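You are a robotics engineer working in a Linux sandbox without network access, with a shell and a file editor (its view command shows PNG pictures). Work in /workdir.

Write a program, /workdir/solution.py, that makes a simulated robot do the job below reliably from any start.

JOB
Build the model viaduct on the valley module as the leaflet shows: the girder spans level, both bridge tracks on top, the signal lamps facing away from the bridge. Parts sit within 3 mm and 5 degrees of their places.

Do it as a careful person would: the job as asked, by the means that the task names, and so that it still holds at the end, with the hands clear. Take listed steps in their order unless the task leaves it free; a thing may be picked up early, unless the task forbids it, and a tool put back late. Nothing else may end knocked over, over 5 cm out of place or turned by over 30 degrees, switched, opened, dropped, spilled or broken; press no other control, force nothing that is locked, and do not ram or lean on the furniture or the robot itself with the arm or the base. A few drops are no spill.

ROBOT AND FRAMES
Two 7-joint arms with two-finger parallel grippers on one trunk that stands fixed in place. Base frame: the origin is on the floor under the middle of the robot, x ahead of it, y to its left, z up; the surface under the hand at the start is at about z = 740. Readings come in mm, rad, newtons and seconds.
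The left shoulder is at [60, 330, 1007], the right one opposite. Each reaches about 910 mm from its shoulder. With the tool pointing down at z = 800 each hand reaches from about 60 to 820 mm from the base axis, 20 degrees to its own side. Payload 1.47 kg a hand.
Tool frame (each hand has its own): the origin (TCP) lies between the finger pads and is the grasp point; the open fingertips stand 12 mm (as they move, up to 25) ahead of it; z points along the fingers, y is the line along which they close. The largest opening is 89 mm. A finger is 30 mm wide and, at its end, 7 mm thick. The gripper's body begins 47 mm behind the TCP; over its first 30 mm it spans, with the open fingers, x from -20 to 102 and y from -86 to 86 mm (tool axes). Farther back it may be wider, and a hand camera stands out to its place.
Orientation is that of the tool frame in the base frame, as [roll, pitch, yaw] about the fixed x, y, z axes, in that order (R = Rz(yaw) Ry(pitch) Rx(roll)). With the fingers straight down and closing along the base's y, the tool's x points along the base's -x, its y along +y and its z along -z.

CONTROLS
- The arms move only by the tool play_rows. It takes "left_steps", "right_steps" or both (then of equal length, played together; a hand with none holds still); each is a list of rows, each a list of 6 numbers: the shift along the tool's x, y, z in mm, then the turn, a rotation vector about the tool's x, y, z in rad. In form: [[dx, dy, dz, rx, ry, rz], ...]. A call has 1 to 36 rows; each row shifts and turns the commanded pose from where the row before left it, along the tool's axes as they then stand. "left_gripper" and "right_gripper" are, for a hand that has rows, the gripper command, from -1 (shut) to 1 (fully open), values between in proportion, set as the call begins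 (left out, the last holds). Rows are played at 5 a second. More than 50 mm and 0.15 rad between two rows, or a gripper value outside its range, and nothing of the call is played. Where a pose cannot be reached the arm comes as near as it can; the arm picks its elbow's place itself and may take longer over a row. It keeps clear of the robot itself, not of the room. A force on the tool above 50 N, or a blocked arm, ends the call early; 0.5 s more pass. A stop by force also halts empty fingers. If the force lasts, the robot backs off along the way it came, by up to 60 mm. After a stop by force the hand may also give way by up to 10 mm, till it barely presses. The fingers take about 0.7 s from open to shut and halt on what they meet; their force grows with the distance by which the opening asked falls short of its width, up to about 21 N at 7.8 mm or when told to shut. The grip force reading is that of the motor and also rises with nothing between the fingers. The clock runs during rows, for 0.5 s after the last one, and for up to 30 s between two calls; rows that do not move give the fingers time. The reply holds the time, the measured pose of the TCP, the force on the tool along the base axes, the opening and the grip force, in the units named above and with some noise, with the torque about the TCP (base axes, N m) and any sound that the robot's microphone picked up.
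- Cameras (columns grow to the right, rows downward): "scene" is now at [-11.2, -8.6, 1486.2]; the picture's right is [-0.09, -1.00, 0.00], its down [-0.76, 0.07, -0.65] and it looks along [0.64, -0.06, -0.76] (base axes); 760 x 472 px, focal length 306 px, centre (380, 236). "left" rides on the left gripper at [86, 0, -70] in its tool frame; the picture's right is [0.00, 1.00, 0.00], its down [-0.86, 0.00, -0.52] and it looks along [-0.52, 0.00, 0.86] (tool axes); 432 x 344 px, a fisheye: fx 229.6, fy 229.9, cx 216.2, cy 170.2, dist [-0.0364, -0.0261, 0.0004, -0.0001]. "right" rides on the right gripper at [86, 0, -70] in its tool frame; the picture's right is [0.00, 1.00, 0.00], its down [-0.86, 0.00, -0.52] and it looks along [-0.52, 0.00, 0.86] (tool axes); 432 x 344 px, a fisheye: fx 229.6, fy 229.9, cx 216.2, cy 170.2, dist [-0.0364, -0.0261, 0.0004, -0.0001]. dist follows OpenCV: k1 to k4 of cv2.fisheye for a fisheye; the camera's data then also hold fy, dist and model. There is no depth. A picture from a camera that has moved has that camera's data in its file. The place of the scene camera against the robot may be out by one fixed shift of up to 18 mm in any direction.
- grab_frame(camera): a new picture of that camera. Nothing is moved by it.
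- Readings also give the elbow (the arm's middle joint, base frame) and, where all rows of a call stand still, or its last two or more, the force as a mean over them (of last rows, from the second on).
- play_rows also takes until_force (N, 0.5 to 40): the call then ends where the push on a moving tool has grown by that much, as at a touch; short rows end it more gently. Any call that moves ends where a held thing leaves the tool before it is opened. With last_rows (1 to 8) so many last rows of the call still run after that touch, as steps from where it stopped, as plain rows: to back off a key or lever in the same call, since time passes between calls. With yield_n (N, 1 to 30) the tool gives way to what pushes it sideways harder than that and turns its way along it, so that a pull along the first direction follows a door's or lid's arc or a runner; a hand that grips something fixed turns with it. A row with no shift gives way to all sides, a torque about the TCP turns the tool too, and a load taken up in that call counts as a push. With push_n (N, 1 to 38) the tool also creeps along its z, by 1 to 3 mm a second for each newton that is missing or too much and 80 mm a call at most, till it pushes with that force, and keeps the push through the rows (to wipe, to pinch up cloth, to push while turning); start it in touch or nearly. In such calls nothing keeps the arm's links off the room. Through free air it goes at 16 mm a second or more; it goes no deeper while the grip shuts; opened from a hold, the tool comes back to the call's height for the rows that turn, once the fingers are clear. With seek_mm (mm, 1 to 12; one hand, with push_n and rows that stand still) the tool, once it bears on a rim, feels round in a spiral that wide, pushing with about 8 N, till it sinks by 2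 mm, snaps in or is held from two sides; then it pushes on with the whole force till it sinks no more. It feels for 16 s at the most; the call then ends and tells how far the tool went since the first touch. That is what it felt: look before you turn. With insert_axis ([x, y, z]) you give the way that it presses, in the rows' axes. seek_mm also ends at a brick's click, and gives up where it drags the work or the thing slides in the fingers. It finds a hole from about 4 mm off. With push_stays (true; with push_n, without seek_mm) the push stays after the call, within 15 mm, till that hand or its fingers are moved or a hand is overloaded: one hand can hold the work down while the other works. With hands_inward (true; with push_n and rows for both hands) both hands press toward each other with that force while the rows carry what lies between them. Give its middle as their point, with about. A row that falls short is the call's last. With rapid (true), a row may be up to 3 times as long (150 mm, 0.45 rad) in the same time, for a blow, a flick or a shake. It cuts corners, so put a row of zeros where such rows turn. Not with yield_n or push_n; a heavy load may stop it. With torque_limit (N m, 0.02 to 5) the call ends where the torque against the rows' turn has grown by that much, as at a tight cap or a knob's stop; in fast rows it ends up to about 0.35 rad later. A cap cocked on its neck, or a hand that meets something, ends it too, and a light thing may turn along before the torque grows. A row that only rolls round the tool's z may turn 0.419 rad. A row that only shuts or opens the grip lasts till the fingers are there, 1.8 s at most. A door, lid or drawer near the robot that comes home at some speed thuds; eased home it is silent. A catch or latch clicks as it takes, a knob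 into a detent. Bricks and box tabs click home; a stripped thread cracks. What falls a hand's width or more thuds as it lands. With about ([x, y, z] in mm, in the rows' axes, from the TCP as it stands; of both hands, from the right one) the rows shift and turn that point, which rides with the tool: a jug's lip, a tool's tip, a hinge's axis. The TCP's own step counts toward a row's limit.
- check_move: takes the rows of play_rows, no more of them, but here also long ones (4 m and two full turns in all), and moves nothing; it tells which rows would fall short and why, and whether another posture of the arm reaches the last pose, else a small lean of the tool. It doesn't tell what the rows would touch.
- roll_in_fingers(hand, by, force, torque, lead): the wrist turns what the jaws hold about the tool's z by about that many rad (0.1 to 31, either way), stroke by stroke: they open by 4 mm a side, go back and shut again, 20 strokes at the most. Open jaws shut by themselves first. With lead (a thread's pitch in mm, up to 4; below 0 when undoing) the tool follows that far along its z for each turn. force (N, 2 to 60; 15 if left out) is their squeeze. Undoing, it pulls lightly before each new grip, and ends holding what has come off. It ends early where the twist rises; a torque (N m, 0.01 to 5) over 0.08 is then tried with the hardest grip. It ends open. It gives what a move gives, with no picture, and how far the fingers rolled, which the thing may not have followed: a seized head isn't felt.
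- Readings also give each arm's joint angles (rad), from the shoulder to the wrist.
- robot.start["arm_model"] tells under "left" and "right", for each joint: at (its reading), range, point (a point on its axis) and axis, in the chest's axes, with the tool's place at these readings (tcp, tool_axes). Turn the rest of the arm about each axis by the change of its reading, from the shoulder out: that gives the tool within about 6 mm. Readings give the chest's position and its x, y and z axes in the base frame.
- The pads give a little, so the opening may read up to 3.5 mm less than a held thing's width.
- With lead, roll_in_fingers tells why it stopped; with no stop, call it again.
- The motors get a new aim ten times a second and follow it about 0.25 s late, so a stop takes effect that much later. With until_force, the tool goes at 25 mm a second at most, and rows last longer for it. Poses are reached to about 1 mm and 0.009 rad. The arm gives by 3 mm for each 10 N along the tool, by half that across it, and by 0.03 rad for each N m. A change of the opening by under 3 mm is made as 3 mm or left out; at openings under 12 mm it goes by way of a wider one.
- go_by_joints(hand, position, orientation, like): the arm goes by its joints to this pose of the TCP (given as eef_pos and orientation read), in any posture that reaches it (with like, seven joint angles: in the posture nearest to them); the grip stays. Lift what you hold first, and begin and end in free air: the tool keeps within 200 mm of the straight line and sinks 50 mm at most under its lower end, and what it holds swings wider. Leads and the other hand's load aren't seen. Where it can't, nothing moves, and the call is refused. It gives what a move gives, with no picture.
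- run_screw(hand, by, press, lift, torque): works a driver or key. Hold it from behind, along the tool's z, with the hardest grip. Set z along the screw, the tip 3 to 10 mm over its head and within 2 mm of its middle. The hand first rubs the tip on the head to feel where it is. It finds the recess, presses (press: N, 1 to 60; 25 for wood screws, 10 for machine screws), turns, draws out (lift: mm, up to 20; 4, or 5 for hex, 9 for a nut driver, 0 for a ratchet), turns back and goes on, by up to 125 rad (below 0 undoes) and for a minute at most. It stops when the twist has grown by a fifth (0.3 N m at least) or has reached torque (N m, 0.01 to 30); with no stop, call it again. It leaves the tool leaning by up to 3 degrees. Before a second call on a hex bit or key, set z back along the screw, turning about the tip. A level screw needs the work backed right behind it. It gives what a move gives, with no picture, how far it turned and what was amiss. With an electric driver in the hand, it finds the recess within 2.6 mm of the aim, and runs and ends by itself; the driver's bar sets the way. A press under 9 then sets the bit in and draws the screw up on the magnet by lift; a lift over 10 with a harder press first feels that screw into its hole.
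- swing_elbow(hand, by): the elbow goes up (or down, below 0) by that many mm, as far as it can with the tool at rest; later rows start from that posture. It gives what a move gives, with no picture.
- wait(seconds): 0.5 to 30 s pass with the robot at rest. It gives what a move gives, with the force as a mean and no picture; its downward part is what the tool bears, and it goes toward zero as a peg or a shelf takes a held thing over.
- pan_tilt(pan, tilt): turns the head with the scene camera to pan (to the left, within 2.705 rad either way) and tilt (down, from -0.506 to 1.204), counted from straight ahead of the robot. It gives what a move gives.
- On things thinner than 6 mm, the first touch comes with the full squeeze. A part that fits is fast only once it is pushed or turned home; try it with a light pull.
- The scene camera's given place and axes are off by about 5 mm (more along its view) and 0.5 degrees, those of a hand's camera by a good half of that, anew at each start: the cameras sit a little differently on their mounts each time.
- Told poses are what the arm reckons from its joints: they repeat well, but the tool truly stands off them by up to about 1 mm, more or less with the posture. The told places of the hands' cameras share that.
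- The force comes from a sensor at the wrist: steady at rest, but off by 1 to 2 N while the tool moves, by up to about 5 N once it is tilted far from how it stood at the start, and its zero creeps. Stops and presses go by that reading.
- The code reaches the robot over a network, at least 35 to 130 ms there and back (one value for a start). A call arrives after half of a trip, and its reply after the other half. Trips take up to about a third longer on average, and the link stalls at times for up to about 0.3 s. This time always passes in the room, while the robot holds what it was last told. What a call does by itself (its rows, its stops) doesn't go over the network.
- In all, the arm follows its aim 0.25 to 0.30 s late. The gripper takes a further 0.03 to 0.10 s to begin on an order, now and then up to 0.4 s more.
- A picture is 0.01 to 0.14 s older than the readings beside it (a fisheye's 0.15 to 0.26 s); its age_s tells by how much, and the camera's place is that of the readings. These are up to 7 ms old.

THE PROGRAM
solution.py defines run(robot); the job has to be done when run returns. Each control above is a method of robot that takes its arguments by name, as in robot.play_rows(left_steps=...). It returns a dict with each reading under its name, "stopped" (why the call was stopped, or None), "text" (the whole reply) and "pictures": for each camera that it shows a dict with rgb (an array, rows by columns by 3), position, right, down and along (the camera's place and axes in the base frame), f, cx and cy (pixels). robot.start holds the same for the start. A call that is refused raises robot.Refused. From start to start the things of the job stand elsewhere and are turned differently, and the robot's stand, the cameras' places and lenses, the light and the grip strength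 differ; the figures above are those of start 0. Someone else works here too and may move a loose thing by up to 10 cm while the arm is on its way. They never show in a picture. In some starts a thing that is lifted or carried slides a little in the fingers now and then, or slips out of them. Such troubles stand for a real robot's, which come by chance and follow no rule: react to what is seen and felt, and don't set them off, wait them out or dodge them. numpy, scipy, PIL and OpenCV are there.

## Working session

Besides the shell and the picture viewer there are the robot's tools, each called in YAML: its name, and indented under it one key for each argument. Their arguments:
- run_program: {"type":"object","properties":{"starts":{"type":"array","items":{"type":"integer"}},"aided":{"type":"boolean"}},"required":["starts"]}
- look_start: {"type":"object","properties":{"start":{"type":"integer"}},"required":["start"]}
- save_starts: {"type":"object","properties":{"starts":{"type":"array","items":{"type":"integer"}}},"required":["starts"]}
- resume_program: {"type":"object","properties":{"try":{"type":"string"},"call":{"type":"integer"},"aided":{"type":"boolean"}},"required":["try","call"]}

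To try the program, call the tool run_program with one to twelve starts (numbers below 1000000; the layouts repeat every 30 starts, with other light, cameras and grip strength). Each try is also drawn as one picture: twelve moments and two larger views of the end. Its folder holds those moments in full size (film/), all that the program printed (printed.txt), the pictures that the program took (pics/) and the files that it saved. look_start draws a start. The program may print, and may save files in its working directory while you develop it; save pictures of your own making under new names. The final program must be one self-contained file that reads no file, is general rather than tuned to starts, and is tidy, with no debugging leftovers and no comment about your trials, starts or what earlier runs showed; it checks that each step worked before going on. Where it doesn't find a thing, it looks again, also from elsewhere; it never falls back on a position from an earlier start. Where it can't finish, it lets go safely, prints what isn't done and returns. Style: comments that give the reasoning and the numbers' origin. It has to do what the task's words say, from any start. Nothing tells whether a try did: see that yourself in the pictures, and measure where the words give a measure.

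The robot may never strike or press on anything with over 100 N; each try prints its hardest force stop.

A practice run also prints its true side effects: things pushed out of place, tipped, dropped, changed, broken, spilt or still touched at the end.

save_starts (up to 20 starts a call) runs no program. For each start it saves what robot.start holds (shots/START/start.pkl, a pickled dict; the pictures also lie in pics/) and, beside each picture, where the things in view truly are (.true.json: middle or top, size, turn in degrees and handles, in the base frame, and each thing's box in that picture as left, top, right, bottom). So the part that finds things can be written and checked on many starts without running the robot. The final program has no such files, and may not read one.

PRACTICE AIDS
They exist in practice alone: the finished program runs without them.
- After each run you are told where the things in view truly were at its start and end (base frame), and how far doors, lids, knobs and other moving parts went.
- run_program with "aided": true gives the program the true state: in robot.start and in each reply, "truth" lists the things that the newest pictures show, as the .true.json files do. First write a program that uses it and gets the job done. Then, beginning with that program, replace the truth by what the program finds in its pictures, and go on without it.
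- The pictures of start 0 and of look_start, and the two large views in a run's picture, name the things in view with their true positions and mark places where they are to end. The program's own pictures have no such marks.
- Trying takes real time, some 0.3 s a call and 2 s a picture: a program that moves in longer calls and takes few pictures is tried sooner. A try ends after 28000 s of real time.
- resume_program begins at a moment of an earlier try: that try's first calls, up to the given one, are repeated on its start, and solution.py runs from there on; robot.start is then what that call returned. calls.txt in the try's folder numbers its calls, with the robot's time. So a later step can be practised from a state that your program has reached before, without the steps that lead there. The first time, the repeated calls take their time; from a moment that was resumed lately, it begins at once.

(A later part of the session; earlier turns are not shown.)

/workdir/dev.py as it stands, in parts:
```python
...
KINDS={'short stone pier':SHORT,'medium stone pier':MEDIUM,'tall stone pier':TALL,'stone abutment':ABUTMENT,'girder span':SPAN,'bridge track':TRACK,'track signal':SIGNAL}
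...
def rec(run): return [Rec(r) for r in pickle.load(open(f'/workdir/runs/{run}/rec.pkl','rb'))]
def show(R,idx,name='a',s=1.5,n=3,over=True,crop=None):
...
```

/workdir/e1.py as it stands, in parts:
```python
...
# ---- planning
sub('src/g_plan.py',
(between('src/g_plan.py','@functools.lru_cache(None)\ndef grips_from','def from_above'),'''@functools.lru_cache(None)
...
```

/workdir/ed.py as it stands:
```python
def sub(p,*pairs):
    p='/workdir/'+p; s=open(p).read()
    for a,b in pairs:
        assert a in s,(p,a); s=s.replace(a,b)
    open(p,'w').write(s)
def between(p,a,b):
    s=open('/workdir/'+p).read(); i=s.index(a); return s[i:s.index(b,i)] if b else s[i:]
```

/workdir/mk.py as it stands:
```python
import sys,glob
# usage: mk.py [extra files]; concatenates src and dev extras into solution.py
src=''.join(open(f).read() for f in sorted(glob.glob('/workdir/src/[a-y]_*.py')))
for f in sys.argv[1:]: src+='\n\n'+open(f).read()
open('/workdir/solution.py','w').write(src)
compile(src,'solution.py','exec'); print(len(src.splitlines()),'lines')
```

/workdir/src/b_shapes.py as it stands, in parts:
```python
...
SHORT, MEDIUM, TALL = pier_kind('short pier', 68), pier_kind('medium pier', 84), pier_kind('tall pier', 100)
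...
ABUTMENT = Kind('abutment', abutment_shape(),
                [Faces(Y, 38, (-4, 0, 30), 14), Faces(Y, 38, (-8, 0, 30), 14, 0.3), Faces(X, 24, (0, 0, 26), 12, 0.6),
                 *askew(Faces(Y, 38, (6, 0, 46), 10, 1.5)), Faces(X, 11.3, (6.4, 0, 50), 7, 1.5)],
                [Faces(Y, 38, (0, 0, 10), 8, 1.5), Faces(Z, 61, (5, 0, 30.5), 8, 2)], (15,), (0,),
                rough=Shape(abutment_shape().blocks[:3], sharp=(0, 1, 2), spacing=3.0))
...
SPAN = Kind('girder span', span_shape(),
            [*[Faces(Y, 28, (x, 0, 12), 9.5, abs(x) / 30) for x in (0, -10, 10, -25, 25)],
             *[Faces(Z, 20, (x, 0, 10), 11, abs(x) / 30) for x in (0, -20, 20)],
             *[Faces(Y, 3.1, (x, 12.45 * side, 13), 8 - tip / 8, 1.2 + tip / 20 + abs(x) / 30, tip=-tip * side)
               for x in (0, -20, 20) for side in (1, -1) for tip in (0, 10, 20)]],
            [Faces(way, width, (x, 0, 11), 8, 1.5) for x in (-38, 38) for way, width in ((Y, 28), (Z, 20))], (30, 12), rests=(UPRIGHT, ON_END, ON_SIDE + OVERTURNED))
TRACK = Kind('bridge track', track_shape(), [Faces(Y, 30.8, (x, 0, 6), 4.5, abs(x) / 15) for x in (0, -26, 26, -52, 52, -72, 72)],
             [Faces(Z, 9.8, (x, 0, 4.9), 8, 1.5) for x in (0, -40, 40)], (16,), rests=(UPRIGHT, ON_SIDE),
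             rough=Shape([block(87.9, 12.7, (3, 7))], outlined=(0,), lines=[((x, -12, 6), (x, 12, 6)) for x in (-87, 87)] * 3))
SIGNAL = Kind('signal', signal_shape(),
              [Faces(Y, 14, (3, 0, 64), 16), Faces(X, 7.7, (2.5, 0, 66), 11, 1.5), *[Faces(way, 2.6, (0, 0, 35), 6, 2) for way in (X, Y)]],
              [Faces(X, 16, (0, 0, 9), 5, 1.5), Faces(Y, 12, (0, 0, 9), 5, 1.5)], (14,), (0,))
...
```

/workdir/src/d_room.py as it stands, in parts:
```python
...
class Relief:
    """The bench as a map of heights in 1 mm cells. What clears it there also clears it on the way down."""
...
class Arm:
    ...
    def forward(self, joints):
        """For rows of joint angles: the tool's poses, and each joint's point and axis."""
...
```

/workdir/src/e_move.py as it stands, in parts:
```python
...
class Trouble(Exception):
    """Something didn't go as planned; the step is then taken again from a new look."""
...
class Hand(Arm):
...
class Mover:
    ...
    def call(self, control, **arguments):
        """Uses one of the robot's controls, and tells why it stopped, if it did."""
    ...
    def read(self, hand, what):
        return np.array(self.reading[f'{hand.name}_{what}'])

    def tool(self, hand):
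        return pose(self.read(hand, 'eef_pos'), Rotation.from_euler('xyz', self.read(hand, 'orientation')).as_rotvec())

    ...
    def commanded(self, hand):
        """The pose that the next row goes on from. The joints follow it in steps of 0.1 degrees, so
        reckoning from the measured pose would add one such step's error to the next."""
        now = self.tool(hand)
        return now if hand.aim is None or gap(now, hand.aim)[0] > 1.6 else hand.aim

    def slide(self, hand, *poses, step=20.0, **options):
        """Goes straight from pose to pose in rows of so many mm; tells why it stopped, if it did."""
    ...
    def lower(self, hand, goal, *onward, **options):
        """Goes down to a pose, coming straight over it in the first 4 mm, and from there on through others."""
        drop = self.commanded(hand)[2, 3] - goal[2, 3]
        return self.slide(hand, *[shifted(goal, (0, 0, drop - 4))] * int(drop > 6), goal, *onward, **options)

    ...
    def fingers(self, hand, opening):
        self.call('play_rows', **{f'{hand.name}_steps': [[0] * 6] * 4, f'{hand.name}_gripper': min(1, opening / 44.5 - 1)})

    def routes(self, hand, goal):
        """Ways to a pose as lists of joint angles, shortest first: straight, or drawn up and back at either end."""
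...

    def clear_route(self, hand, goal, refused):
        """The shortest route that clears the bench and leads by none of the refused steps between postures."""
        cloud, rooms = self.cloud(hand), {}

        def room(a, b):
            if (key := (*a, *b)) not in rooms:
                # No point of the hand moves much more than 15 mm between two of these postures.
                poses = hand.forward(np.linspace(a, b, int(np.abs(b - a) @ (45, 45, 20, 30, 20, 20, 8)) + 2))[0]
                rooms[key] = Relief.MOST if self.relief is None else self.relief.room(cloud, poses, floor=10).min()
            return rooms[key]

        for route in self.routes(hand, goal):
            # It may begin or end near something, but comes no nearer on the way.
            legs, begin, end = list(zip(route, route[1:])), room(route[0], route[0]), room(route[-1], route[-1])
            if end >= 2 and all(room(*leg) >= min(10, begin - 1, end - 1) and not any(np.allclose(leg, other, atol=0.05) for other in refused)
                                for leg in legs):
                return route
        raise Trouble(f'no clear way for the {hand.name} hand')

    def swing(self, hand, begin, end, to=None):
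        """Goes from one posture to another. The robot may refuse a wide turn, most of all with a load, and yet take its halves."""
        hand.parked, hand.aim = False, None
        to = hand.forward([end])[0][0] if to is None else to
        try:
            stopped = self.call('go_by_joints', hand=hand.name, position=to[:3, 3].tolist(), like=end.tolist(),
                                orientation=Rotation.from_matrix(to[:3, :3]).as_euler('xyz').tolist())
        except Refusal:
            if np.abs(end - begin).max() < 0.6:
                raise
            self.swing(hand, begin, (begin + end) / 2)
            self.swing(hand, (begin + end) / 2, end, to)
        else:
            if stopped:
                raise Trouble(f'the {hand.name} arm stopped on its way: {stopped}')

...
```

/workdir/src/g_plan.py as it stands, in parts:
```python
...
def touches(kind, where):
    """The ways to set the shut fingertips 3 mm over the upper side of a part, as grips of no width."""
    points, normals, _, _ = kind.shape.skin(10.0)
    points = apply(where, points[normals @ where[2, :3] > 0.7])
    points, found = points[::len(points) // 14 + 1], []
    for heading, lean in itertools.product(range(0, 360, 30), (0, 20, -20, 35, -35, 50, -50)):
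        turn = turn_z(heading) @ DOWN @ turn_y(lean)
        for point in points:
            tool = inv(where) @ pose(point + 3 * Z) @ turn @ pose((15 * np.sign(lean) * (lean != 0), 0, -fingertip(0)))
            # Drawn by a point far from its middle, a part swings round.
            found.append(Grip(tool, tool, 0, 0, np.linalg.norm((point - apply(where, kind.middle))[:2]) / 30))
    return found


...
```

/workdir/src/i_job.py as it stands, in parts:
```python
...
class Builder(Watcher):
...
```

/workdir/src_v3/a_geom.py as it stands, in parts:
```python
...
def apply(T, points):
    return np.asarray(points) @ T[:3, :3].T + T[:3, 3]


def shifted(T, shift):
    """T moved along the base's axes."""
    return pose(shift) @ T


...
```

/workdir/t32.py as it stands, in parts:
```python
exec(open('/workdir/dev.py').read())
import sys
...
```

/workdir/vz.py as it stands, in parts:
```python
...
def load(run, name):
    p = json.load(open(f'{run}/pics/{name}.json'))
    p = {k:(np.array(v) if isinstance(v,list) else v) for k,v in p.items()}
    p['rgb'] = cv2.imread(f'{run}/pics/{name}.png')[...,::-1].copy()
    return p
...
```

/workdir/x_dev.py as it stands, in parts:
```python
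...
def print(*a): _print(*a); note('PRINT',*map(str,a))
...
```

```bash
cd /workdir && cat > t33.py <<'E'
# changes in truth of all things over a run
exec(open('/workdir/dev.py').read())
import sys
R=pickle.load(open(f'runs/{sys.argv[1]}/rec.pkl','rb')); lo,hi=map(int,sys.argv[2:4]); seen={}
for i,r in enumerate(R[:hi]):
    o=[]
    for t in r['truth'] or []:
        key=(t['name'],*t['centre'],t.get('yaw'))
        if not any(k[0]==key[0] and np.abs(np.subtract(k[1:4],key[1:4])).max()<1.5 and abs((k[4] or 0)-(key[4] or 0))<2 for k in seen):
            seen[key]=1
            if i>=lo and not (t['name'] in KINDS and KINDS[t['name']].name==r['held']): o.append(f"{t['name']} {t['centre']} y{t.get('yaw')} t{t.get('tilt')}")
    if o: print(i,r['call'],r['hand'],r['held'],*o,sep=' | ')
E
python3 t33.py 030_start41 25 300; sed -n 24,29p runs/030_start41/notes.txt | cut -c1-250;  sed -n 93,126p runs/030_start41/notes.txt | cut -c1-200
```

```text
34 | 121 | left | None | truck frame [590.0, 495.0, 748.0] y-90.0 t0
35 | 125 | left | None | wheelset [480.0, 506.0, 754.0] y-90.0 t3
38 | 141 | left | None | stone abutment [691.0, 465.0, 754.0] y90.0 t87
79 | 284 | left | None | stone abutment [694.0, 462.0, 754.0] y90.0 t87
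107 | 389 | left | None | stone abutment [696.0, 454.0, 754.0] y53.0 t85
137 | 502 | right | None | stone abutment [461.0, -80.0, 770.0] y-180.0 t0
146 | 540 | left | None | stone abutment [597.0, 136.0, 842.0] y90.0 t0
154 | 578 | left | None | girder span [563.0, 279.0, 750.0] y-45.0 t0
161 | 609 | left | abutment | girder span [496.0, 136.0, 750.0] y-87.0 t0 | valley module [580.0, -48.0, 808.0] y-85.0 t0 | viaduct leaflet [731.0, -66.0, 885.0] y-90.0 t0
162 | 617 | left | None | stone abutment [488.0, -121.0, 752.0] y180.0 t90
168 | 643 | left | None | stone abutment [487.0, -81.0, 770.0] y45.0 t0
183 | 708 | right | None | stone abutment [487.0, -79.0, 770.0] y0.0 t0
223 | 846 | right | None | red plug [426.0, -614.0, 746.0] y-90.0 t90
231 | 877 | right | None | stone abutment [596.0, -223.0, 842.0] y-84.0 t0
238 | 906 | right | None | short stone pier [572.0, 39.0, 820.0] y96.0 t0
244 | 933 | left | None | tall stone pier [580.0, -48.0, 804.0] y96.0 t0
251 | 963 | left | None | medium stone pier [588.0, -136.0, 812.0] y-85.0 t0
259 | 996 | left | None | girder span [568.0, 83.0, 858.0] y-84.0 t0
263 | 1016 | left | None | girder span [494.0, 137.0, 750.0] y-87.0 t0
291 | 1119 | left | None | girder span [475.0, -100.0, 750.0] y-85.0 t0
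299 | 1151 | left | None | girder span [576.0, -5.0, 858.0] y-85.0 t0
MOVE abutment left 5.13 0 20.00 False 398.70 | #36 | near abutment 0.75
  confirm abutment [0.3 0.2] 0.75 | #37
  confirm abutment [0.4 0.4] 0.71 | #38 | #39
  left [-5.4 -0.3 -3.4] [-2.4 7.9 -1.2] 0.34 | #40 | #41
  left [-0.1 -4.5 0.3] [2.0 3.0 2.8] 0.29
PRINT the abutment did not follow the fingers | #42 | #43 | #44 | #45 | #46 | #47 | #48 | #49 | #50 | #51 | #52 | #53 | #54 | #55 | #56 | #57 | #58 | #59 | #60 | #61
MOVE abutment right 1.22 38 10.02 False 1056.50 | #133 | near girder span 0.91 | near signal 0.67 | near abutment 0.80 | near short pier 0.84
  confirm abutment [0.3 0.5] 0.81 | #134
  confirm abutment [0.4 0.1] 0.77
  shut 38.10 27.70 [0.2 0.8 0.8] | #135 | hold [-0.8 -0.7 0.2] [0.3 0.2 0.1] 0.85  | #136 | hold [0.2 -0.7 0.3] [0.3 0.2 0.1] 0.85  | near girder span 0.84 | near girder span 0.80 | near short pier 0.
  down [0.4 -0.4 -0.0] | #137 | #138
  left [0.7 -0.4 0.4] [0.3 0.7 0.5] 0.75 | #139 | #140
  left [0.3 -0.2 -0.0] [-0.4 -0.0 -0.1] 0.70
MOVE abutment left 0.88 38 0.00 True 1140.10 | #141 | near girder span 0.90 | near girder span 0.86 | near short pier 0.85 | near bridge track 0.79 | near bridge track 0.71 | near abutment 0.81
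  confirm abutment [0.6 0.3] 0.81 | #142
  confirm abutment [0.4 0.5] 0.78
  shut 38.10 27.50 [-0.3 0.1 0.4] | #143 | hold [0.0 -0.8 0.6] [0.0 -0.0 -0.1] 0.73  | #144 | hold [0.7 0.1 0.4] [-0.1 -0.6 0.0] 0.80  | off [0.3 0.1 70.1] [0.3 -8.0 1.9]
  down 15 [-0.1 -0.0 14.4] False [-0.1 -0.2 0.0] [10.0 -30.0 0.0] | #145 | hold [0.5 -0.4 0.5] [-0.1 -0.3 -0.2] 0.80  | off [-0.4 -0.5 14.5] [-0.2 -2.5 -1.4]
  down -1.50 [0.4 0.4 -0.3] False [-1.4 0.5 3.4] [0.0 -50.0 20.0] | #146 | #147
  left [0.1 -0.2 0.1] [-0.4 0.6 -0.2] 0.81 | #148 | #149
  left [0.4 0.1 0.2] [0.3 0.5 0.2] 0.71
MOVE girder span left 2.38 3.10 9.95 False 1203.80 | #150 | near girder span 0.84 | near girder span 0.92 | near short pier 0.73 | near bridge track 0.74 | near bridge track 0.68
  confirm girder span [1.1 0.1] 0.84 | #151
  confirm girder span [0.3 0.0] 0.83
  shut 2.70 25.30 [-0.4 -0.2 0.4] | #152 | hold [-0.3 -0.2 0.3] [-0.0 -0.1 0.1] 0.80  | #153 | hold [-0.5 -0.4 0.4] [-0.1 -0.2 -0.0] 0.84  | near tall pier 0.81 | near signal 0.80 | near medium pier 0
  down [0.8 -0.4 0.4] | #154 | #155
  left [-1.1 -0.5 -0.1] [-0.2 0.0 -0.1] 0.91 | #156 | #157
  left [-0.1 -0.0 -0.2] [0.1 -0.7 0.2] 0.67
MOVE abutment left 5.02 38 10.03 False 1280.10 | #158 | near abutment 0.77
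  confirm abutment [0.7 0.8] 0.77 | #159
  confirm abutment [0.7 0.1] 0.67
  shut 38.10 27.90 [-0.3 0.0 0.5] | #160 | hold [-0.0 0.3 -0.4] [-0.0 -0.3 0.3] 0.56  | #161 | hold [0.4 -0.7 0.7] [0.3 0.9 -0.0] 0.78  | near girder span 0.65 | near short pier 0.80 | near bridge tra
  down [-0.4 -0.4 0.2] | #162 | #163
  left [0.7 0.6 -0.4] [0.1 0.9 1.1] 0.80
MOVE abutment left 3.82 38 59.73 False 1335.10 | #164 | near girder span 0.85 | near short pier 0.80 | near bridge track 0.67 | near abutment 0.79
  confirm abutment [0.8 1.3] 0.79 | #165
  confirm abutment [1.0 1.7] 0.80
  shut 38.10 27.60 [0.1 0.2 0.0] | #166 | hold [0.6 -0.5 0.2] [-0.6 -0.8 -0.1] 0.76  | #167 | hold [0.2 0.2 0.2] [-0.6 -0.5 0.1] 0.68  | near girder span 0.81 | near bridge track 0.77 | near bridge tr
  down [0.1 -1.2 0.8] | #168 | #169
  left [-0.2 -0.4 -0.8] [0.5 -0.1 -0.1] 0.72
```

```bash
cd /workdir && python3 - <<'E'
exec(open('/workdir/dev.py').read())
R=rec('030_start41')
for i in (158,159,160,161,162): r=R[i]; print(i,r['call'],r['tool'][:3,3],r['tool'][:3,0].round(2).tolist(),r['tool'][:3,2].round(2).tolist(),[(t['name'],t['centre']) for t in r['truth'] if t['name'] in('valley module','viaduct leaflet')])
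show(R,[159,160,161,162],n=4,s=1.0)
E
sed -n 695,712p runs/030_start41/calls.txt | tr '\n' ';'; sed -n 118p runs/030_start41/notes.txt; ls runs/030_start41/ runs/030_start41/film
```

```text
158 598 [681.9 436.  879.9] [-0.59, -0.79, -0.17] [0.1, 0.14, -0.99] []
159 601 [682.1 435.8 802.7] [-0.59, -0.79, -0.17] [0.1, 0.14, -0.99] []
160 605 [682.5 435.5 769.9] [-0.59, -0.79, -0.17] [0.1, 0.14, -0.99] []
161 609 [ 509.7 -119.8  885.3] [1.0, 0.0, -0.09] [-0.09, 0.0, -1.0] [('valley module', [580.0, -48.0, 808.0]), ('viaduct leaflet', [731.0, -66.0, 885.0])]
162 617 [ 477.5 -119.8  809. ] [1.0, 0.0, -0.0] [-0.0, 0.0, -1.0] [('valley module', [580.0, -48.0, 808.0]), ('viaduct leaflet', [731.0, -66.0, 885.0])]
695 1294.8 s grab_frame;696 1297.7 s play_rows;697 1298.8 s wait;698 1298.9 s grab_frame;699 1301.6 s play_rows;700 1303.3 s play_rows;701 1304.4 s wait;702 1304.6 s grab_frame;703 1307.3 s play_rows;704 1311.5 s go_by_joints;705 1312.6 s wait;706 1312.7 s grab_frame;707 1319.0 s play_rows;708 1322.3 s play_rows;709 1324.0 s play_rows;710 1326.7 s play_rows;711 1328.7 s play_rows;712 1330.1 s go_by_joints;  shut 38.10 27.90 [-0.3 0.0 0.5] | #160 | hold [-0.0 0.3 -0.4] [-0.0 -0.3 0.3] 0.56  | #161 | hold [0.4 -0.7 0.7] [0.3 0.9 -0.0] 0.78  | near girder span 0.65 | near short pier 0.80 | near bridge track 0.68 | off [-114.9 -0.9 0.2] [4.5 13.7 -1.8]
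runs/030_start41/:
calls.txt
film
film.png
notes.txt
pics
printed.txt
rec.pkl
solution.py

runs/030_start41/film:
00_0s.png
01_44s.png
02_92s.png
03_169s.png
04_299s.png
05_508s.png
06_941s.png
07_1166s.png
08_1442s.png
09_1766s.png
10_2172s.png
11_2591s.png
```

View /workdir/v/a.png

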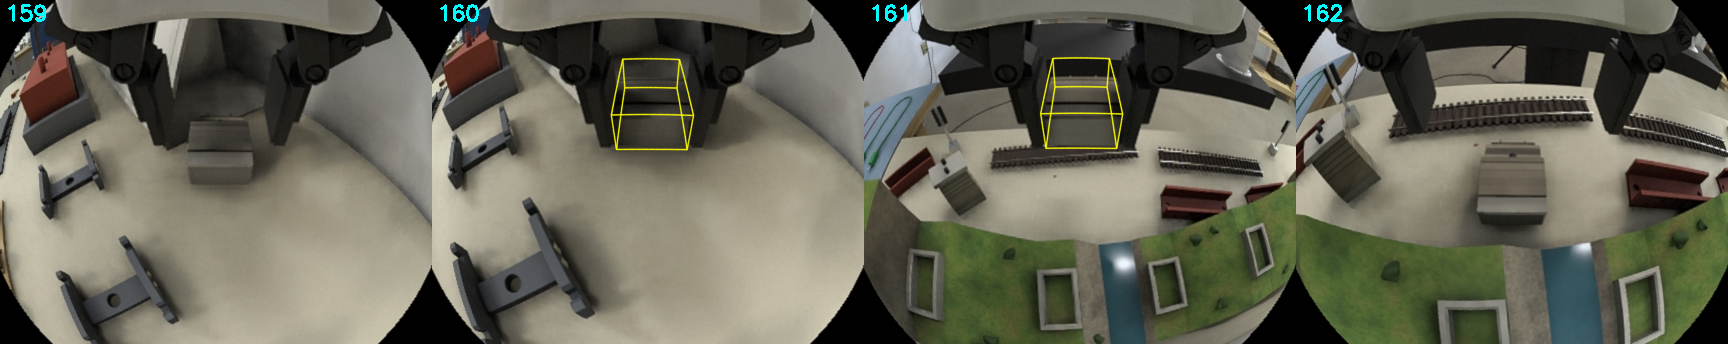

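```bash
cd /workdir && python3 - <<'E'
exec(open('/workdir/dev.py').read())
R=rec('030_start41')
for i in (36,37,38,77,78,79,105,106,107): r=R[i]; print(i,r['call'],r['tool'][:3,3],r['tool'][:3,0].round(2).tolist(),r['tool'][:3,2].round(2).tolist(),[(apply(w,ABUTMENT.middle)) for a,w,_ in r['parts'] if a=='abutment' and w[1,3]>400])
show(R,[37,38,78,106],n=4,s=1.0)
E
sed -n 230,240p runs/030_start41/calls.txt | tr '\n' ';'; sed -n 264,267p runs/030_start41/notes.txt|cut -c1-200;  sed -n 195,200p runs/030_start41/notes.txt|cut -c1-200
```

```text
36 130 [683.4 444.  882.9] [-0.0, -0.94, -0.34] [0.0, 0.34, -0.94] [array([689.7, 467.4, 753.9])]
37 133 [683.3 443.7 806.9] [-0.0, -0.94, -0.34] [0.0, 0.34, -0.94] [array([689.7, 467.4, 753.9])]
38 141 [691.4 370.1 822.2] [-0.5, -0.87, -0.0] [-0.0, 0.01, -1.0] []
77 273 [688.8 441.1 883. ] [-0.47, -0.82, -0.34] [0.17, 0.29, -0.94] [array([691.1, 465.6, 754.1])]
78 276 [689.2 441.7 807. ] [-0.47, -0.82, -0.34] [0.17, 0.29, -0.94] [array([691.1, 465.6, 754.1])]
79 284 [690.8 416.5 811.6] [-0.0, -1.0, -0.0] [-0.0, 0.0, -1.0] []
105 378 [688.1 432.2 883.7] [-0.41, -0.71, -0.58] [0.29, 0.5, -0.82] [array([694. , 462.8, 753.5])]
106 381 [687.9 431.9 807.7] [-0.41, -0.71, -0.58] [0.29, 0.5, -0.82] [array([694. , 462.8, 753.5])]
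107 389 [693.5 415.7 811.6] [-0.0, -1.0, -0.0] [0.0, 0.0, -1.0] []
230 418.0 s grab_frame;231 419.5 s play_rows;232 421.2 s play_rows;233 425.3 s play_rows;234 427.6 s play_rows;235 429.9 s play_rows;236 431.6 s go_by_joints;237 432.7 s wait;238 432.9 s grab_frame;239 434.4 s go_by_joints;240 435.5 s wait;  down -1.50 [0.5 0.2 7.3] True [0.0 0.2 -0.1] [-50.0 80.0 10.0] | #336 | hold [0.7 -0.1 -0.1] [0.2 -0.4 0.1] 0.67  | off [0.3 -0.6 13.6] [1.3 -9.2 6.2]
  down -1.50 [-0.2 0.5 1.1] False [-0.3 -0.5 4.0] [-40.0 130.0 10.0] | #337 | #338
  left [0.2 0.0 0.7] [-0.2 0.1 1.5] 0.77
MOVE signal right 0.42 14 0.03 True 2443.60 | #339 | near signal 0.82
MOVE girder span left 8.70 0 35.00 False 1941.70 | #261 | near signal 0.81 | near girder span 0.77
  confirm girder span [0.4 0.1] 0.77 | #262
  confirm girder span [0.3 0.1] 0.90 | #263 | #264
  left [-0.9 -4.5 -1.3] [38.3 -0.1 -0.4] 0.47 | #265 | #266
  left [-1.3 -9.8 -3.9] [16.8 -1.3 0.2] 0.45
PRINT the girder span did not follow the fingers | #267 | #268 | #269 | #270 | #271 | #272 | #273 | #274 | #275 | #276 | #277 | #278 | #279 | #280 | #281 | #282 | #283 | #284 | #285 | #286
```

View /workdir/v/a.png

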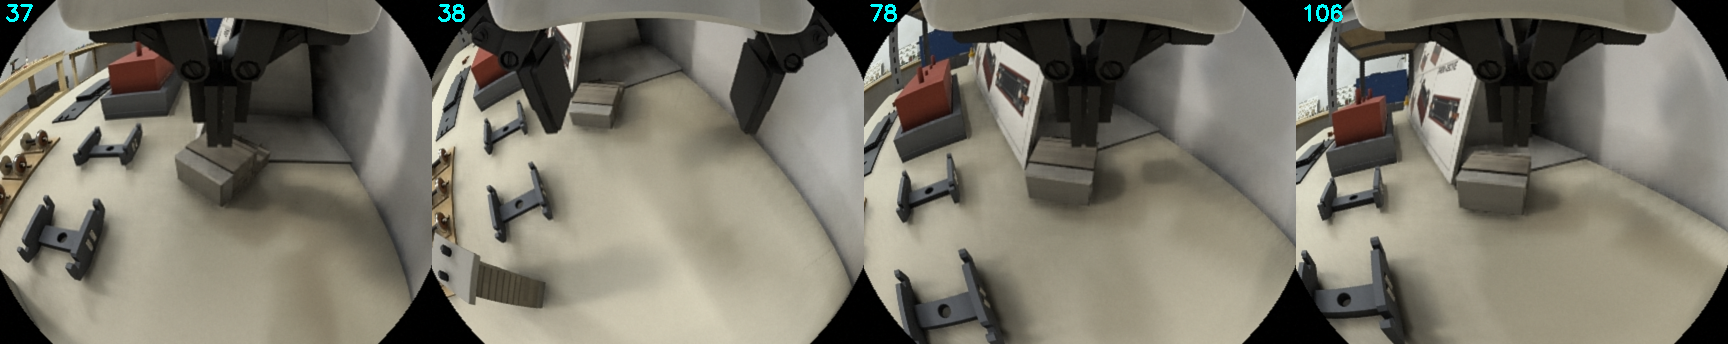

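```bash
cd /workdir && cat > x_t.py <<'E'
def run(robot):
    b=Builder(robot); h=b.hands[0]
    def st(tag):
        b.call('wait',seconds=0.5); o=robot.grab_frame(camera='left')
        print(tag,b.tool(h)[:3,3].round(1),b.read(h,'wrist_force'),[(t['centre'],t['yaw'],t['tilt']) for t in o['truth'] if t['name']=='stone abutment' and t['centre'][1]>400])
    st('start')
    print(b.lower(h, shifted(b.commanded(h), (0, 0, -8)), step=1.2, until_force=3)); st('touch')
    p=shifted(b.commanded(h),(0,0,-2)); b.slide(h,p); st('pressed')
    for i in range(4):
        print(b.slide(h,shifted(p,(0,-6*(i+1),0)),step=4.0,until_force=16)); st('drag')
E
python3 mk.py x_t.py
```

```text
1962 lines
```

resume_program:
  try: "030_start41"
  call: 231
  aided: true

```text
start 41: the program ran to its end; ended at 435 s after 20 calls; force stops 0; side effects: none; picture: runs/031_start41/film.png
truly, at the start (base frame, mm): short stone pier middle [490.0, -243.0, 774.0], turned 38.0 degrees; tall stone pier middle [479.0, 242.0, 790.0], turned 116.0 degrees; medium stone pier middle [568.0, 338.0, 782.0], turned -124.0 degrees; stone abutment middle [677.0, 379.0, 770.0], turned -118.0 degrees; bridge track middle [437.0, 60.0, 745.0], turned -95.0 degrees; track signal middle [405.0, 213.0, 781.0], turned 177.0 degrees; stone abutment middle [541.0, -322.0, 770.0], turned -155.0 degrees; bridge track middle [424.0, -141.0, 745.0], turned -84.0 degrees; track signal middle [417.0, -286.0, 781.0], turned -152.0 degrees; girder span middle [501.0, 138.0, 750.0], turned -93.0 degrees; girder span middle [499.0, 7.0, 750.0], turned -97.0 degrees; girder span middle [513.0, -97.0, 750.0], turned -93.0 degrees; girder span middle [460.0, -354.0, 750.0], turned 132.0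 degrees; valley module middle [597.0, -40.0, 808.0], turned -90.0 degrees; green plug middle [428.0, -490.0, 746.0], turned -90.0 degrees; viaduct leaflet middle [732.0, -40.0, 885.0], turned -90.0 degrees
truly, at the end (base frame, mm): short stone pier middle [490.0, -243.0, 774.0], turned 38.0 degrees; tall stone pier middle [479.0, 242.0, 790.0], turned 116.0 degrees; medium stone pier middle [568.0, 338.0, 782.0], turned -124.0 degrees; stone abutment middle [693.0, 465.0, 754.0], turned 90.0 degrees; bridge track middle [437.0, 60.0, 745.0], turned -95.0 degrees; track signal middle [405.0, 213.0, 781.0], turned 177.0 degrees; stone abutment middle [541.0, -322.0, 770.0], turned -155.0 degrees; bridge track middle [424.0, -141.0, 745.0], turned -84.0 degrees; track signal middle [417.0, -286.0, 781.0], turned -152.0 degrees; girder span middle [501.0, 138.0, 750.0], turned -93.0 degrees; girder span middle [499.0, 7.0, 750.0], turned -97.0 degrees; girder span middle [513.0, -97.0, 750.0], turned -93.0 degrees; girder span middle [460.0, -354.0, 750.0], turned 132.0 degrees; truck frame middle [590.0, 400.0, 748.0], turned -90.0 degrees; truck frame middle [590.0, 495.0, 748.0], turned -90.0 degrees; wheelset middle [480.0, 418.0, 754.0], turned -90.0 degrees
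start [683.4 443.5 793. ] [ 0.7 -0.7 -0.1] [([689.0, 467.0, 754.0], 90.0, 87)]
stopped in row 6 (left hand): the force on the tool changed by as much as was asked; the commanded pose now lies on the row's line, as far along as the tool got
touch [683.9 443.8 791.1] [ 0.3 -0.7 -0.1] [([690.0, 467.0, 754.0], 90.0, 87)]
pressed [684.  443.7 791. ] [ 0.3 -1.1  2.7] [([690.0, 467.0, 754.0], 84.0, 86)]
None
drag [684.9 438.4 790. ] [-1.  -0.6  4.9] [([691.0, 464.0, 757.0], 93.0, 82)]
None
drag [683.3 432.  787.1] [ 0.1 -0.7  0.5] [([691.0, 464.0, 755.0], 51.0, 79)]
None
drag [684.6 425.8 788.9] [ 0.3 -0.4 -0.6] [([693.0, 465.0, 754.0], 90.0, 87)]
None
drag [683.9 420.4 789. ] [ 0.7 -0.5 -0.3] [([693.0, 465.0, 754.0], 90.0, 87)]
```

```bash
cd /workdir && python3 - <<'E'
from ed import *
s=open('src/e_move.py').read()
a=s.index("    def clear_route(self"); b=s.index("    def swing(self")
s=s[:a]+'''    def clear_route(self, hand, goal, refused):
        """The shortest route that clears the bench and leads by none of the refused steps between postures."""
        cloud, ends, verdicts = self.cloud(hand), np.array([self.tool(hand), goal]), {}

        def rooms(poses):
            return np.full(len(poses), Relief.MOST) if self.relief is None else self.relief.room(cloud, poses, floor=10)

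        def clear(a, b):
            if (key := (*a, *b)) not in verdicts:
                # No point of the hand moves much more than 15 mm between two of these postures.
                poses = hand.forward(np.linspace(a, b, int(np.abs(b - a) @ (45, 45, 20, 30, 20, 20, 8)) + 2))[0]
                # The hand keeps 10 mm from everything. Where it begins or ends nearer than that, it gains room as it moves off.
                away = np.linalg.norm(poses[:, None, :2, 3] - ends[:, :2, 3], axis=2)
                needed = (at_ends - 1 + np.maximum(0, away - 30) // 8).min(1).clip(None, 10)
                verdicts[key] = (rooms(poses) >= needed).all() and not any(np.allclose((a, b), leg, atol=0.05) for leg in refused)
            return verdicts[key]

        at_ends = rooms(ends)
        for route in self.routes(hand, goal) if at_ends[1] >= 2 else ():
            if all(map(clear, route, route[1:])):
                return route
        raise Trouble(f'no clear way for the {hand.name} hand')

'''+s[b:]
open('src/e_move.py','w').write(s)
sub('src/g_plan.py',("""    points = apply(where, points[normals @ where[2, :3] > 0.7])
""","""    # Pressed near its rim, a part tips up or slips out from under the fingers.
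    inner = np.abs(points - kind.middle) < 0.7 * (kind.high - kind.middle)
    points = apply(where, points[(normals @ where[2, :3] > 0.7) & (inner.sum(1) >= 2)])
"""))
E
grep -n "def routes" -A16 src/e_move.py | head -5; python3 - <<'E'
exec(open('/workdir/dev.py').read())
st=pickle.load(open('shots/8/start.pkl','rb')); h=Hand(st,'left')
# model error: reading of the tool against forward kinematics
R=rec('030_start41')
for k in (ABUTMENT,SPAN,TALL,SIGNAL,TRACK):
    print(k.name,[len(touches(k,r))//84 for r in sum(k.rests,[])])
print(h.forward([np.array(st['left_joint angles'])])[0][0][:3,3],st['left_eef_pos'])
E
```

```text
102:    def routes(self, hand, goal):
103-        """Ways to a pose as lists of joint angles, shortest first: straight, or drawn up and back at either end."""
104-        def detours(end):
105-            back = unit((hand.shoulder - end[:3, 3]) * (1, 1, 0))
106-            poses = [shifted(end, (0, 0, up) + away * way) for up in (50, 120) for away in (0, 70, 160)
abutment [10, 10, 11, 11, 11]
girder span [7, 0, 0, 10, 10, 7]
tall pier [6, 10, 10, 8, 8]
signal [6, 10, 11, 12, 12]
bridge track [13, 13, 13]
[ 373.1  121.4 1093.9] [373.0, 121.6, 1094.3]
```

```bash
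cd /workdir && python3 - <<'E'
from ed import *
sub('src/e_move.py',("""        cloud, ends, verdicts = self.cloud(hand), np.array([self.tool(hand), goal]), {}
""","""        cloud, ends, verdicts = self.cloud(hand), np.array([hand.forward([self.read(hand, 'joint angles')])[0][0], goal]), {}
"""))
E
python3 mk.py x_dev.py; python3 - <<'E'
exec(open('/workdir/dev.py').read())
R=rec('023_start36'); print([(i,R[i]['call']) for i in (163,164,594,595)])
E
grep -n PRINT runs/023_start36/notes.txt | cut -c1-110 | head -30
```

```text
1991 lines
[(163, 658), (164, 661), (594, 2154), (595, 2157)]
41:PRINT DROP short pier [647.0 -373.0 878.0]
42:PRINT the short pier slipped out of the fingers | #44 | #45 | #46 | #47 | #48 | #49 | #50 | #51 | #52 | #53
74:PRINT DROP medium pier [764.0 282.0 930.0]
75:PRINT call 316 ['heard: thud']
76:PRINT the medium pier slipped out of the fingers | #80 | #81 | #82 | #83 | #84 | #85 | #86 | #87 | #88 | #8
154:PRINT DROP bridge track [644.0 -178.0 932.0]
155:PRINT the bridge track slipped out of the fingers | #163 | #164 | #165 | #166 | #167 | #168 | #169 | #170 
192:PRINT not found: bridge track | #226 | #227 | #228 | #229 | #230 | #231 | #232 | #233 | #234 | #235 | #236
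230:PRINT not found: bridge track | #286 | #287 | #288 | #289 | #290 | #291 | #292 | #293 | #294 | #295 | #296
268:PRINT not found: girder span, bridge track | #345 | #346 | #347 | #348 | #349 | #350 | #351 | #352 | #353 
312:PRINT not found: bridge track | #418 | #419 | #420 | #421 | #422 | #423 | #424 | #425 | #426 | #427 | #428
343:PRINT not found: bridge track | #476 | #477 | #478 | #479 | #480 | #481 | #482 | #483 | #484 | #485 | #486
384:PRINT not found: bridge track | #552 | #553 | #554 | #555 | #556 | #557 | #558 | #559 | #560 | #561 | #562
414:PRINT DROP signal [558.0 164.0 878.0]
415:PRINT the signal slipped out of the fingers | #594 | #595 | #596 | #597 | #598 | #599 | #600 | #601 | #602
450:PRINT another part, the signal, has been moved | #641 | #642 | #643 | #644 | #645 | #646 | #647 | #648 | #
482:PRINT not found: signal | #699 | #700 | #701 | #702 | #703 | #704 | #705 | #706 | #707 | #708 | #709 | #71
505:PRINT no signal lies within reach | #730 | #731 | #732 | #733 | #734 | #735 | #736 | #737 | #738 | #739 | 
531:PRINT no signal lies within reach | #771 | #772 | #773 | #774 | #775 | #776 | #777 | #778 | #779 | #780 | 
566:PRINT no signal lies within reach | #823 | #824 | #825 | #826 | #827 | #828 | #829 | #830 | #831 | #832 | 
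591:PRINT no signal lies within reach
592:PRINT Not done: step 13 (signal).
```

resume_program:
  try: "023_start37"
  call: 602
  aided: true

```text
start 37: the program ran to its end; ended at 3295 s after 1235 calls; force stops 0; side effects: none; picture: runs/032_start37/film.png
truly, at the start (base frame, mm): short stone pier middle [627.0, -348.0, 774.0], turned -177.0 degrees; tall stone pier middle [574.0, 233.0, 790.0], turned -101.0 degrees; medium stone pier middle [563.0, 288.0, 782.0], turned 151.0 degrees; stone abutment middle [536.0, 182.0, 770.0], turned 96.0 degrees; bridge track middle [469.0, 52.0, 745.0], turned -87.0 degrees; track signal middle [480.0, 208.0, 781.0], turned 172.0 degrees; stone abutment middle [675.0, -425.0, 770.0], turned 120.0 degrees; bridge track middle [486.0, -144.0, 745.0], turned -90.0 degrees; track signal middle [483.0, -302.0, 781.0], turned 144.0 degrees; girder span middle [743.0, 340.0, 750.0], turned -127.0 degrees; girder span middle [547.0, 12.0, 750.0], turned -86.0 degrees; girder span middle [547.0, -140.0, 750.0], turned -97.0 degrees; girder span middle [551.0, -275.0, 750.0], turned -70.0 degrees; valley module middle [647.0, -40.0, 808.0], turned -90.0 degrees; wheelset middle [530.0, 374.0, 754.0], turned -90.0 degrees; viaduct leaflet middle [782.0, -40.0, 885.0], turned -90.0 degrees
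truly, at the end (base frame, mm): short stone pier middle [647.0, 48.0, 820.0], turned 90.0 degrees; tall stone pier middle [647.0, -40.0, 804.0], turned -90.0 degrees; medium stone pier middle [647.0, -128.0, 812.0], turned 90.0 degrees; stone abutment middle [647.0, 136.0, 842.0], turned 90.0 degrees; bridge track middle [648.0, 48.0, 868.0], turned -90.0 degrees; track signal middle [614.0, 168.0, 909.0], turned 90.0 degrees; stone abutment middle [647.0, -216.0, 842.0], turned -90.0 degrees; bridge track middle [647.0, -129.0, 868.0], turned -90.0 degrees; track signal middle [680.0, -250.0, 909.0], turned -90.0 degrees; girder span middle [648.0, 92.0, 858.0], turned -90.0 degrees; girder span middle [648.0, 4.0, 858.0], turned -90.0 degrees; girder span middle [647.0, -84.0, 858.0], turned -90.0 degrees; girder span middle [647.0, -172.0, 858.0], turned -90.0 degrees; green lead middle [364.0, -519.0, 743.0]; green plug middle [478.0, -490.0, 746.0], turned -90.0 degrees; green plug middle [478.0, -548.0, 746.0], turned -90.0 degrees
not found: tall pier
the fingers met something beside the medium pier
the fingers met something beside the medium pier
the fingers met something beside the medium pier
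the medium pier did not follow the fingers
```

```bash
cd /workdir && python3 notes.py 032_start37; grep -n "^MOVE\|met " runs/032_start37/notes.txt | cut -c1-220 | head -20; python3 t33.py 032_start37 1 260 | cut -c1-200
```

```text
start37: <S med0.81[-1.0,-0.0,0.1] tal0.47 tal0.62[1.0,0.0,-0.0] tal0.52[1.0,-0.2,0.0] tal0.52[1.0,-0.2,-0.0] P P P P P P P P P P P P 0.83 0.72 0.73 0.77 0.47 0.41 0.49 0.48 0.51 0.50 0.52 0.50> <not found: tall pier#78> <S med0.79[1.0,-0.0,0.1] tal0.52 tal0.81[-1.0,-0.0,0.2] P P P 0.80 0.38 0.34 0.80> tall38/34T#112 SLID['2.3 0.7 -1.4'] LEFT(-2.2 0.4 -0.3|0.3 0.2 -0.2|0.82) . medl38/45T#129 <the fingers met something beside the medium pier#131> <S med0.81[-1.0,-0.0,0.1] 0.83> medl38/30T#153 <the fingers met something beside the medium pier#155> <S med0.80[-1.0,0.0,0.1] 0.80> medl38/30T#177 <the fingers met something beside the medium pier#179> <S med0.80[-1.0,-0.0,0.1] 0.80> medl0/0T#201 LEFT(-2.1 0.6 -0.2|0.9 -0.9 1.1|0.16) LEFT(-0.2 0.5 -0.7|1.2 1.4 1.9|0.13) <the medium pier did not follow the fingers#207> <S med0.81[-1.0,-0.0,0.1] 0.79> medl36/45T#229 medr38/0#235 SLID['-0.8 -0.6 -4.5'] girl28/10#243 SLID['-0.2 -0.3 1.6'] . . girr28/20T#267 . . brir31/0#289 SLID['0.0 -0.3 -1.8'] sigl14/0#296 stuck 6.0,7.2,6.9 SLID['2.1 -0.2 -0.9'] . <S >
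70:MOVE tall pier left 2.61 38 33.59 False 1879.10 | #112 | near girder span 0.85 | near tall pier 0.72
77:MOVE tall pier right 0.46 38 0.00 True 1944.40 | #121 | near girder span 0.78 | near signal 0.82 | near medium pier 0.77 | near bridge track 0.72 | near tall pier 0.81
84:MOVE medium pier left 2.72 38 45.11 False 2002.10 | #129 | near signal 0.72 | near medium pier 0.76
86:  confirm medium pier [0.7 0.3] 0.67 | met [0.0 -0.0 6.0] [0.7 -1.4 -0.5] [-10.0 20.0 -20.0] stopped in row 12 (left hand): the force on the tool changed by as much as was asked; the commanded pose now lies on the row
87:PRINT the fingers met something beside the medium pier | #131 | #132 | #133 | #134 | #135 | #136 | #137 | #138 | #139 | #140 | #141 | #142 | #143 | #144 | #145 | #146 | #147 | #148 | #149 | #150
103:MOVE medium pier left 4.89 38 30.17 False 2149.40 | #153 | near medium pier 0.76 | near signal 0.78
105:  confirm medium pier [0.3 0.2] 0.76 | met [0.4 0.4 13.2] [0.1 -1.1 0.3] [90.0 40.0 30.0] stopped in row 10 (left hand): the force on the tool changed by as much as was asked; the commanded pose now lies on the row's
106:PRINT the fingers met something beside the medium pier | #155 | #156 | #157 | #158 | #159 | #160 | #161 | #162 | #163 | #164 | #165 | #166 | #167 | #168 | #169 | #170 | #171 | #172 | #173 | #174
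122:MOVE medium pier left 6.91 38 29.74 False 2294.90 | #177 | near signal 0.77 | near medium pier 0.82
124:  confirm medium pier [0.5 2.0] 0.70 | met [0.5 0.9 12.8] [-0.4 -1.0 -0.2] [70.0 -30.0 60.0] stopped in row 11 (left hand): the force on the tool changed by as much as was asked; the commanded pose now lies on the ro
125:PRINT the fingers met something beside the medium pier | #179 | #180 | #181 | #182 | #183 | #184 | #185 | #186 | #187 | #188 | #189 | #190 | #191 | #192 | #193 | #194 | #195 | #196 | #197 | #198
141:MOVE medium pier left 4.43 0 0.00 False 2440.90 | #201 | near medium pier 0.76 | near signal 0.67
162:MOVE medium pier left 10.36 36.12 44.71 False 2625.70 | #229 | near signal 0.78 | near medium pier 0.75
168:MOVE medium pier right 0.40 38 0.00 True 2678.10 | #235 | near girder span 0.78 | near signal 0.81 | near bridge track 0.67 | near medium pier 0.81
175:MOVE girder span left 0.40 28 10.01 True 2728.20 | #243 | near girder span 0.83
183:MOVE girder span right 0.73 28 10.06 True 2781.50 | #251 | near girder span 0.83 | near bridge track 0.76 | near bridge track 0.84
191:MOVE girder span right 0.92 28 10.01 True 2834.80 | #259 | near girder span 0.80 | near girder span 0.85 | near bridge track 0.75
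199:MOVE girder span right 1.84 28 19.98 False 2881.60 | #267 | near signal 0.80 | near girder span 0.85 | near bridge track 0.70
205:MOVE girder span right 0.30 28 0.00 True 2934.40 | #274 | near bridge track 0.73 | near bridge track 0.84 | near girder span 0.81
213:MOVE bridge track left 1.14 30.80 0.13 True 2981.30 | #282 | near signal 0.68 | near bridge track 0.83
1 | 13 | left | None | green lead [364.0, -519.0, 743.0] yNone tNone
2 | 16 | left | None | wheelset [529.0, 375.0, 754.0] y-92.0 t11 | wheelset [530.0, 418.0, 754.0] y-90.0 t2 | wheelset holder [530.0, 441.0, 743.0] y-90.0 t0
3 | 19 | left | None | truck frame [631.0, 390.0, 749.0] y-77.0 t3
12 | 48 | right | None | green plug [478.0, -490.0, 746.0] y-90.0 t90 | green plug [478.0, -548.0, 746.0] y-90.0 t90
13 | 51 | right | None | red plug [476.0, -614.0, 746.0] y-90.0 t90
39 | 139 | left | None | wheelset [530.0, 507.0, 754.0] y-90.0 t5
75 | 268 | left | None | truck frame [640.0, 495.0, 748.0] y-90.0 t0
90 | 321 | right | None | wiring chart [768.0, -705.0, 885.0] y-90.0 t0
102 | 362 | left | None | boxcar body [640.0, 690.0, 785.0] y-90.0 t0
117 | 417 | left | None | tall stone pier [535.0, 120.0, 790.0] y0.0 t0
125 | 450 | right | None | tall stone pier [647.0, -40.0, 804.0] y-90.0 t0
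132 | 477 | left | None | wheelset [527.0, 375.0, 754.0] y-88.0 t4
180 | 641 | left | None | wheelset [527.0, 376.0, 754.0] y-90.0 t10
203 | 721 | left | None | medium stone pier [512.0, 322.0, 753.0] y114.0 t85
233 | 832 | left | None | medium stone pier [537.0, 120.0, 782.0] y45.0 t0
241 | 865 | right | None | medium stone pier [647.0, -128.0, 812.0] y90.0 t0
249 | 898 | left | None | girder span [648.0, 92.0, 858.0] y-90.0 t0
257 | 931 | right | None | girder span [648.0, 4.0, 858.0] y-90.0 t0
```

```bash
cd /workdir && python3 - <<'E'
exec(open('/workdir/dev.py').read())
R=rec('032_start37')
for i in (201,202,203,204): r=R[i]; print(i,r['call'],r['tool'][:3,3],r['tool'][:3,0].round(2).tolist(),r['tool'][:3,2].round(2).tolist(),[(apply(w,MEDIUM.middle),w[:3,2].round(2).tolist()) for a,w,_ in r['parts'] if a=='medium pier'])
show(R,[201,202,203,204],n=4,s=1.0)
E
grep -n "" runs/032_start37/calls.txt | sed -n 1312,1326p | cut -d: -f2 | tr '\n' ';'
```

```text
201 710 [510.8 329.4 878.7] [-0.5, 0.87, 0.0] [0.0, 0.0, -1.0] [(array([508.4, 323.8, 755.1]), [-0.41, 0.9, 0.12])]
202 713 [510.7 329.4 807.9] [-0.5, 0.87, -0.0] [0.0, 0.0, -1.0] [(array([508.4, 323.8, 755.1]), [-0.41, 0.9, 0.12])]
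203 721 [599.1 265.4 816.6] [-0.5, 0.87, 0.0] [0.0, 0.0, -1.0] [(array([593.8, 274.1, 755.1]), [-0.41, 0.9, 0.12])]
204 725 [584.6 278.8 816.1] [0.87, -0.5, 0.0] [0.0, -0.0, -1.0] [(array([593.8, 274.1, 755.1]), [-0.41, 0.9, 0.12])]
1312 2454.7 s grab_frame;1313 2457.4 s play_rows;1314 2458.6 s wait;1315 2458.7 s grab_frame;1316 2460.6 s play_rows;1317 2462.2 s play_rows;1318 2468.1 s play_rows;1319 2470.4 s play_rows;1320 2472.7 s play_rows;1321 2473.8 s go_by_joints;1322 2474.9 s wait;1323 2475.1 s grab_frame;1324 2478.9 s go_by_joints;1325 2480.0 s go_by_joints;1326 2481.1 s wait;
```

View /workdir/v/a.png

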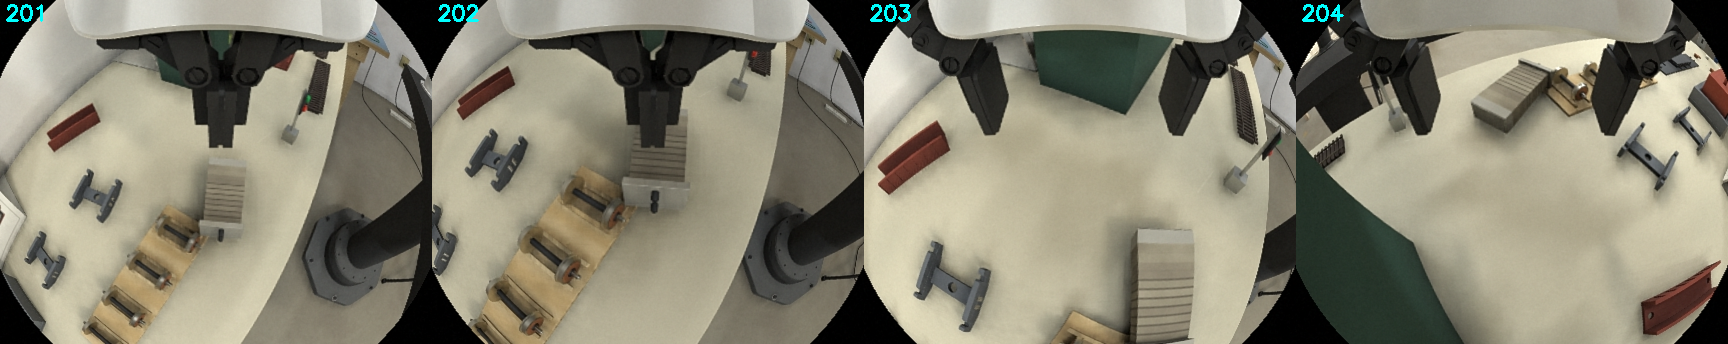

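```bash
cd /workdir && cat > x_t.py <<'E'
def run(robot):
    b=Builder(robot); h=b.hands[0]
    def st(tag):
        f=b.read(h,'wrist_force'); b.call('wait',seconds=0.5); o=robot.grab_frame(camera='left')
        print(tag,b.tool(h)[:3,3].round(1),f,b.read(h,'wrist_force'),[(t['centre'],t['yaw'],t['tilt']) for t in o['truth'] if t['name']=='medium stone pier'])
    st('start')
    print(b.lower(h, shifted(b.commanded(h), (0, 0, -8)), step=1.2, until_force=3)); st('touch')
    down=(-b.tool(h)[2,:3]).tolist()
    print(b.slide(h,b.commanded(h),push_n=6,insert_axis=down)); st('press')
    for i in range(3):
        h.aim=None
        print(b.slide(h,shifted(b.commanded(h),(17,-10,0)),step=4.0,push_n=6,insert_axis=down)); st('drag')
E
python3 mk.py x_t.py
```

```text
1970 lines
```

resume_program:
  try: "032_start37"
  call: 1316
  aided: true

```text
start 37: the program ran to its end; ended at 2476 s after 17 calls; force stops 0; side effects: vd pier medium is still touched; picture: runs/033_start37/film.png
truly, at the start (base frame, mm): short stone pier middle [627.0, -348.0, 774.0], turned -177.0 degrees; tall stone pier middle [574.0, 233.0, 790.0], turned -101.0 degrees; medium stone pier middle [563.0, 288.0, 782.0], turned 151.0 degrees; stone abutment middle [536.0, 182.0, 770.0], turned 96.0 degrees; bridge track middle [469.0, 52.0, 745.0], turned -87.0 degrees; track signal middle [480.0, 208.0, 781.0], turned 172.0 degrees; stone abutment middle [675.0, -425.0, 770.0], turned 120.0 degrees; bridge track middle [486.0, -144.0, 745.0], turned -90.0 degrees; track signal middle [483.0, -302.0, 781.0], turned 144.0 degrees; girder span middle [743.0, 340.0, 750.0], turned -127.0 degrees; girder span middle [547.0, 12.0, 750.0], turned -86.0 degrees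; girder span middle [547.0, -140.0, 750.0], turned -97.0 degrees; girder span middle [551.0, -275.0, 750.0], turned -70.0 degrees; valley module middle [647.0, -40.0, 808.0], turned -90.0 degrees; wheelset middle [530.0, 374.0, 754.0], turned -90.0 degrees; viaduct leaflet middle [782.0, -40.0, 885.0], turned -90.0 degrees
truly, at the end (base frame, mm): short stone pier middle [647.0, 48.0, 820.0], turned 90.0 degrees; tall stone pier middle [647.0, -40.0, 804.0], turned -90.0 degrees; medium stone pier middle [559.0, 297.0, 751.0], turned 114.0 degrees; stone abutment middle [647.0, 135.0, 842.0], turned 90.0 degrees; bridge track middle [469.0, 52.0, 745.0], turned -87.0 degrees; track signal middle [480.0, 208.0, 781.0], turned 172.0 degrees; stone abutment middle [647.0, -216.0, 842.0], turned -90.0 degrees; bridge track middle [486.0, -144.0, 745.0], turned -90.0 degrees; track signal middle [483.0, -302.0, 781.0], turned 144.0 degrees; girder span middle [752.0, 337.0, 750.0], turned -114.0 degrees; girder span middle [547.0, 12.0, 750.0], turned -86.0 degrees; girder span middle [547.0, -140.0, 750.0], turned -97.0 degrees; girder span middle [551.0, -275.0, 750.0], turned -70.0 degrees; wheelset middle [527.0, 375.0, 754.0], turned -90.0 degrees; truck frame middle [631.0, 390.0, 748.0], turned -77.0 degrees; wheelset middle [531.0, 418.0, 754.0], turned -90.0 degrees
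start [510.  329.3 791.9] [-0.7 -0.8 -0.7] [-0.8 -0.6 -0.8] [([508.0, 323.0, 755.0], 114.0, 83)]
stopped in row 5 (left hand): the force on the tool changed by as much as was asked; the commanded pose now lies on the row's line, as far along as the tool got
touch [511.2 329.5 789.7] [-0.5 -0.8 -0.7] [-0.7 -0.8 -0.6] [([508.0, 323.0, 755.0], 114.0, 83)]
None
press [511.1 329.4 789.6] [-1.8 -0.9  4.7] [-1.7 -1.   4.4] [([508.0, 323.0, 755.0], 111.0, 83)]
None
drag [528.5 320.2 787.2] [-3.  -0.3  7.2] [-2.7 -0.2  6.7] [([526.0, 315.0, 753.0], 99.0, 86)]
None
drag [544.2 310.2 784.2] [-2.7  0.5  6.2] [-2.3  0.4  5.5] [([543.0, 307.0, 751.0], 114.0, 88)]
None
drag [561.5 300.3 784.2] [-2.3  0.3  5.5] [-2.6  0.3  5.4] [([559.0, 297.0, 751.0], 114.0, 88)]
```

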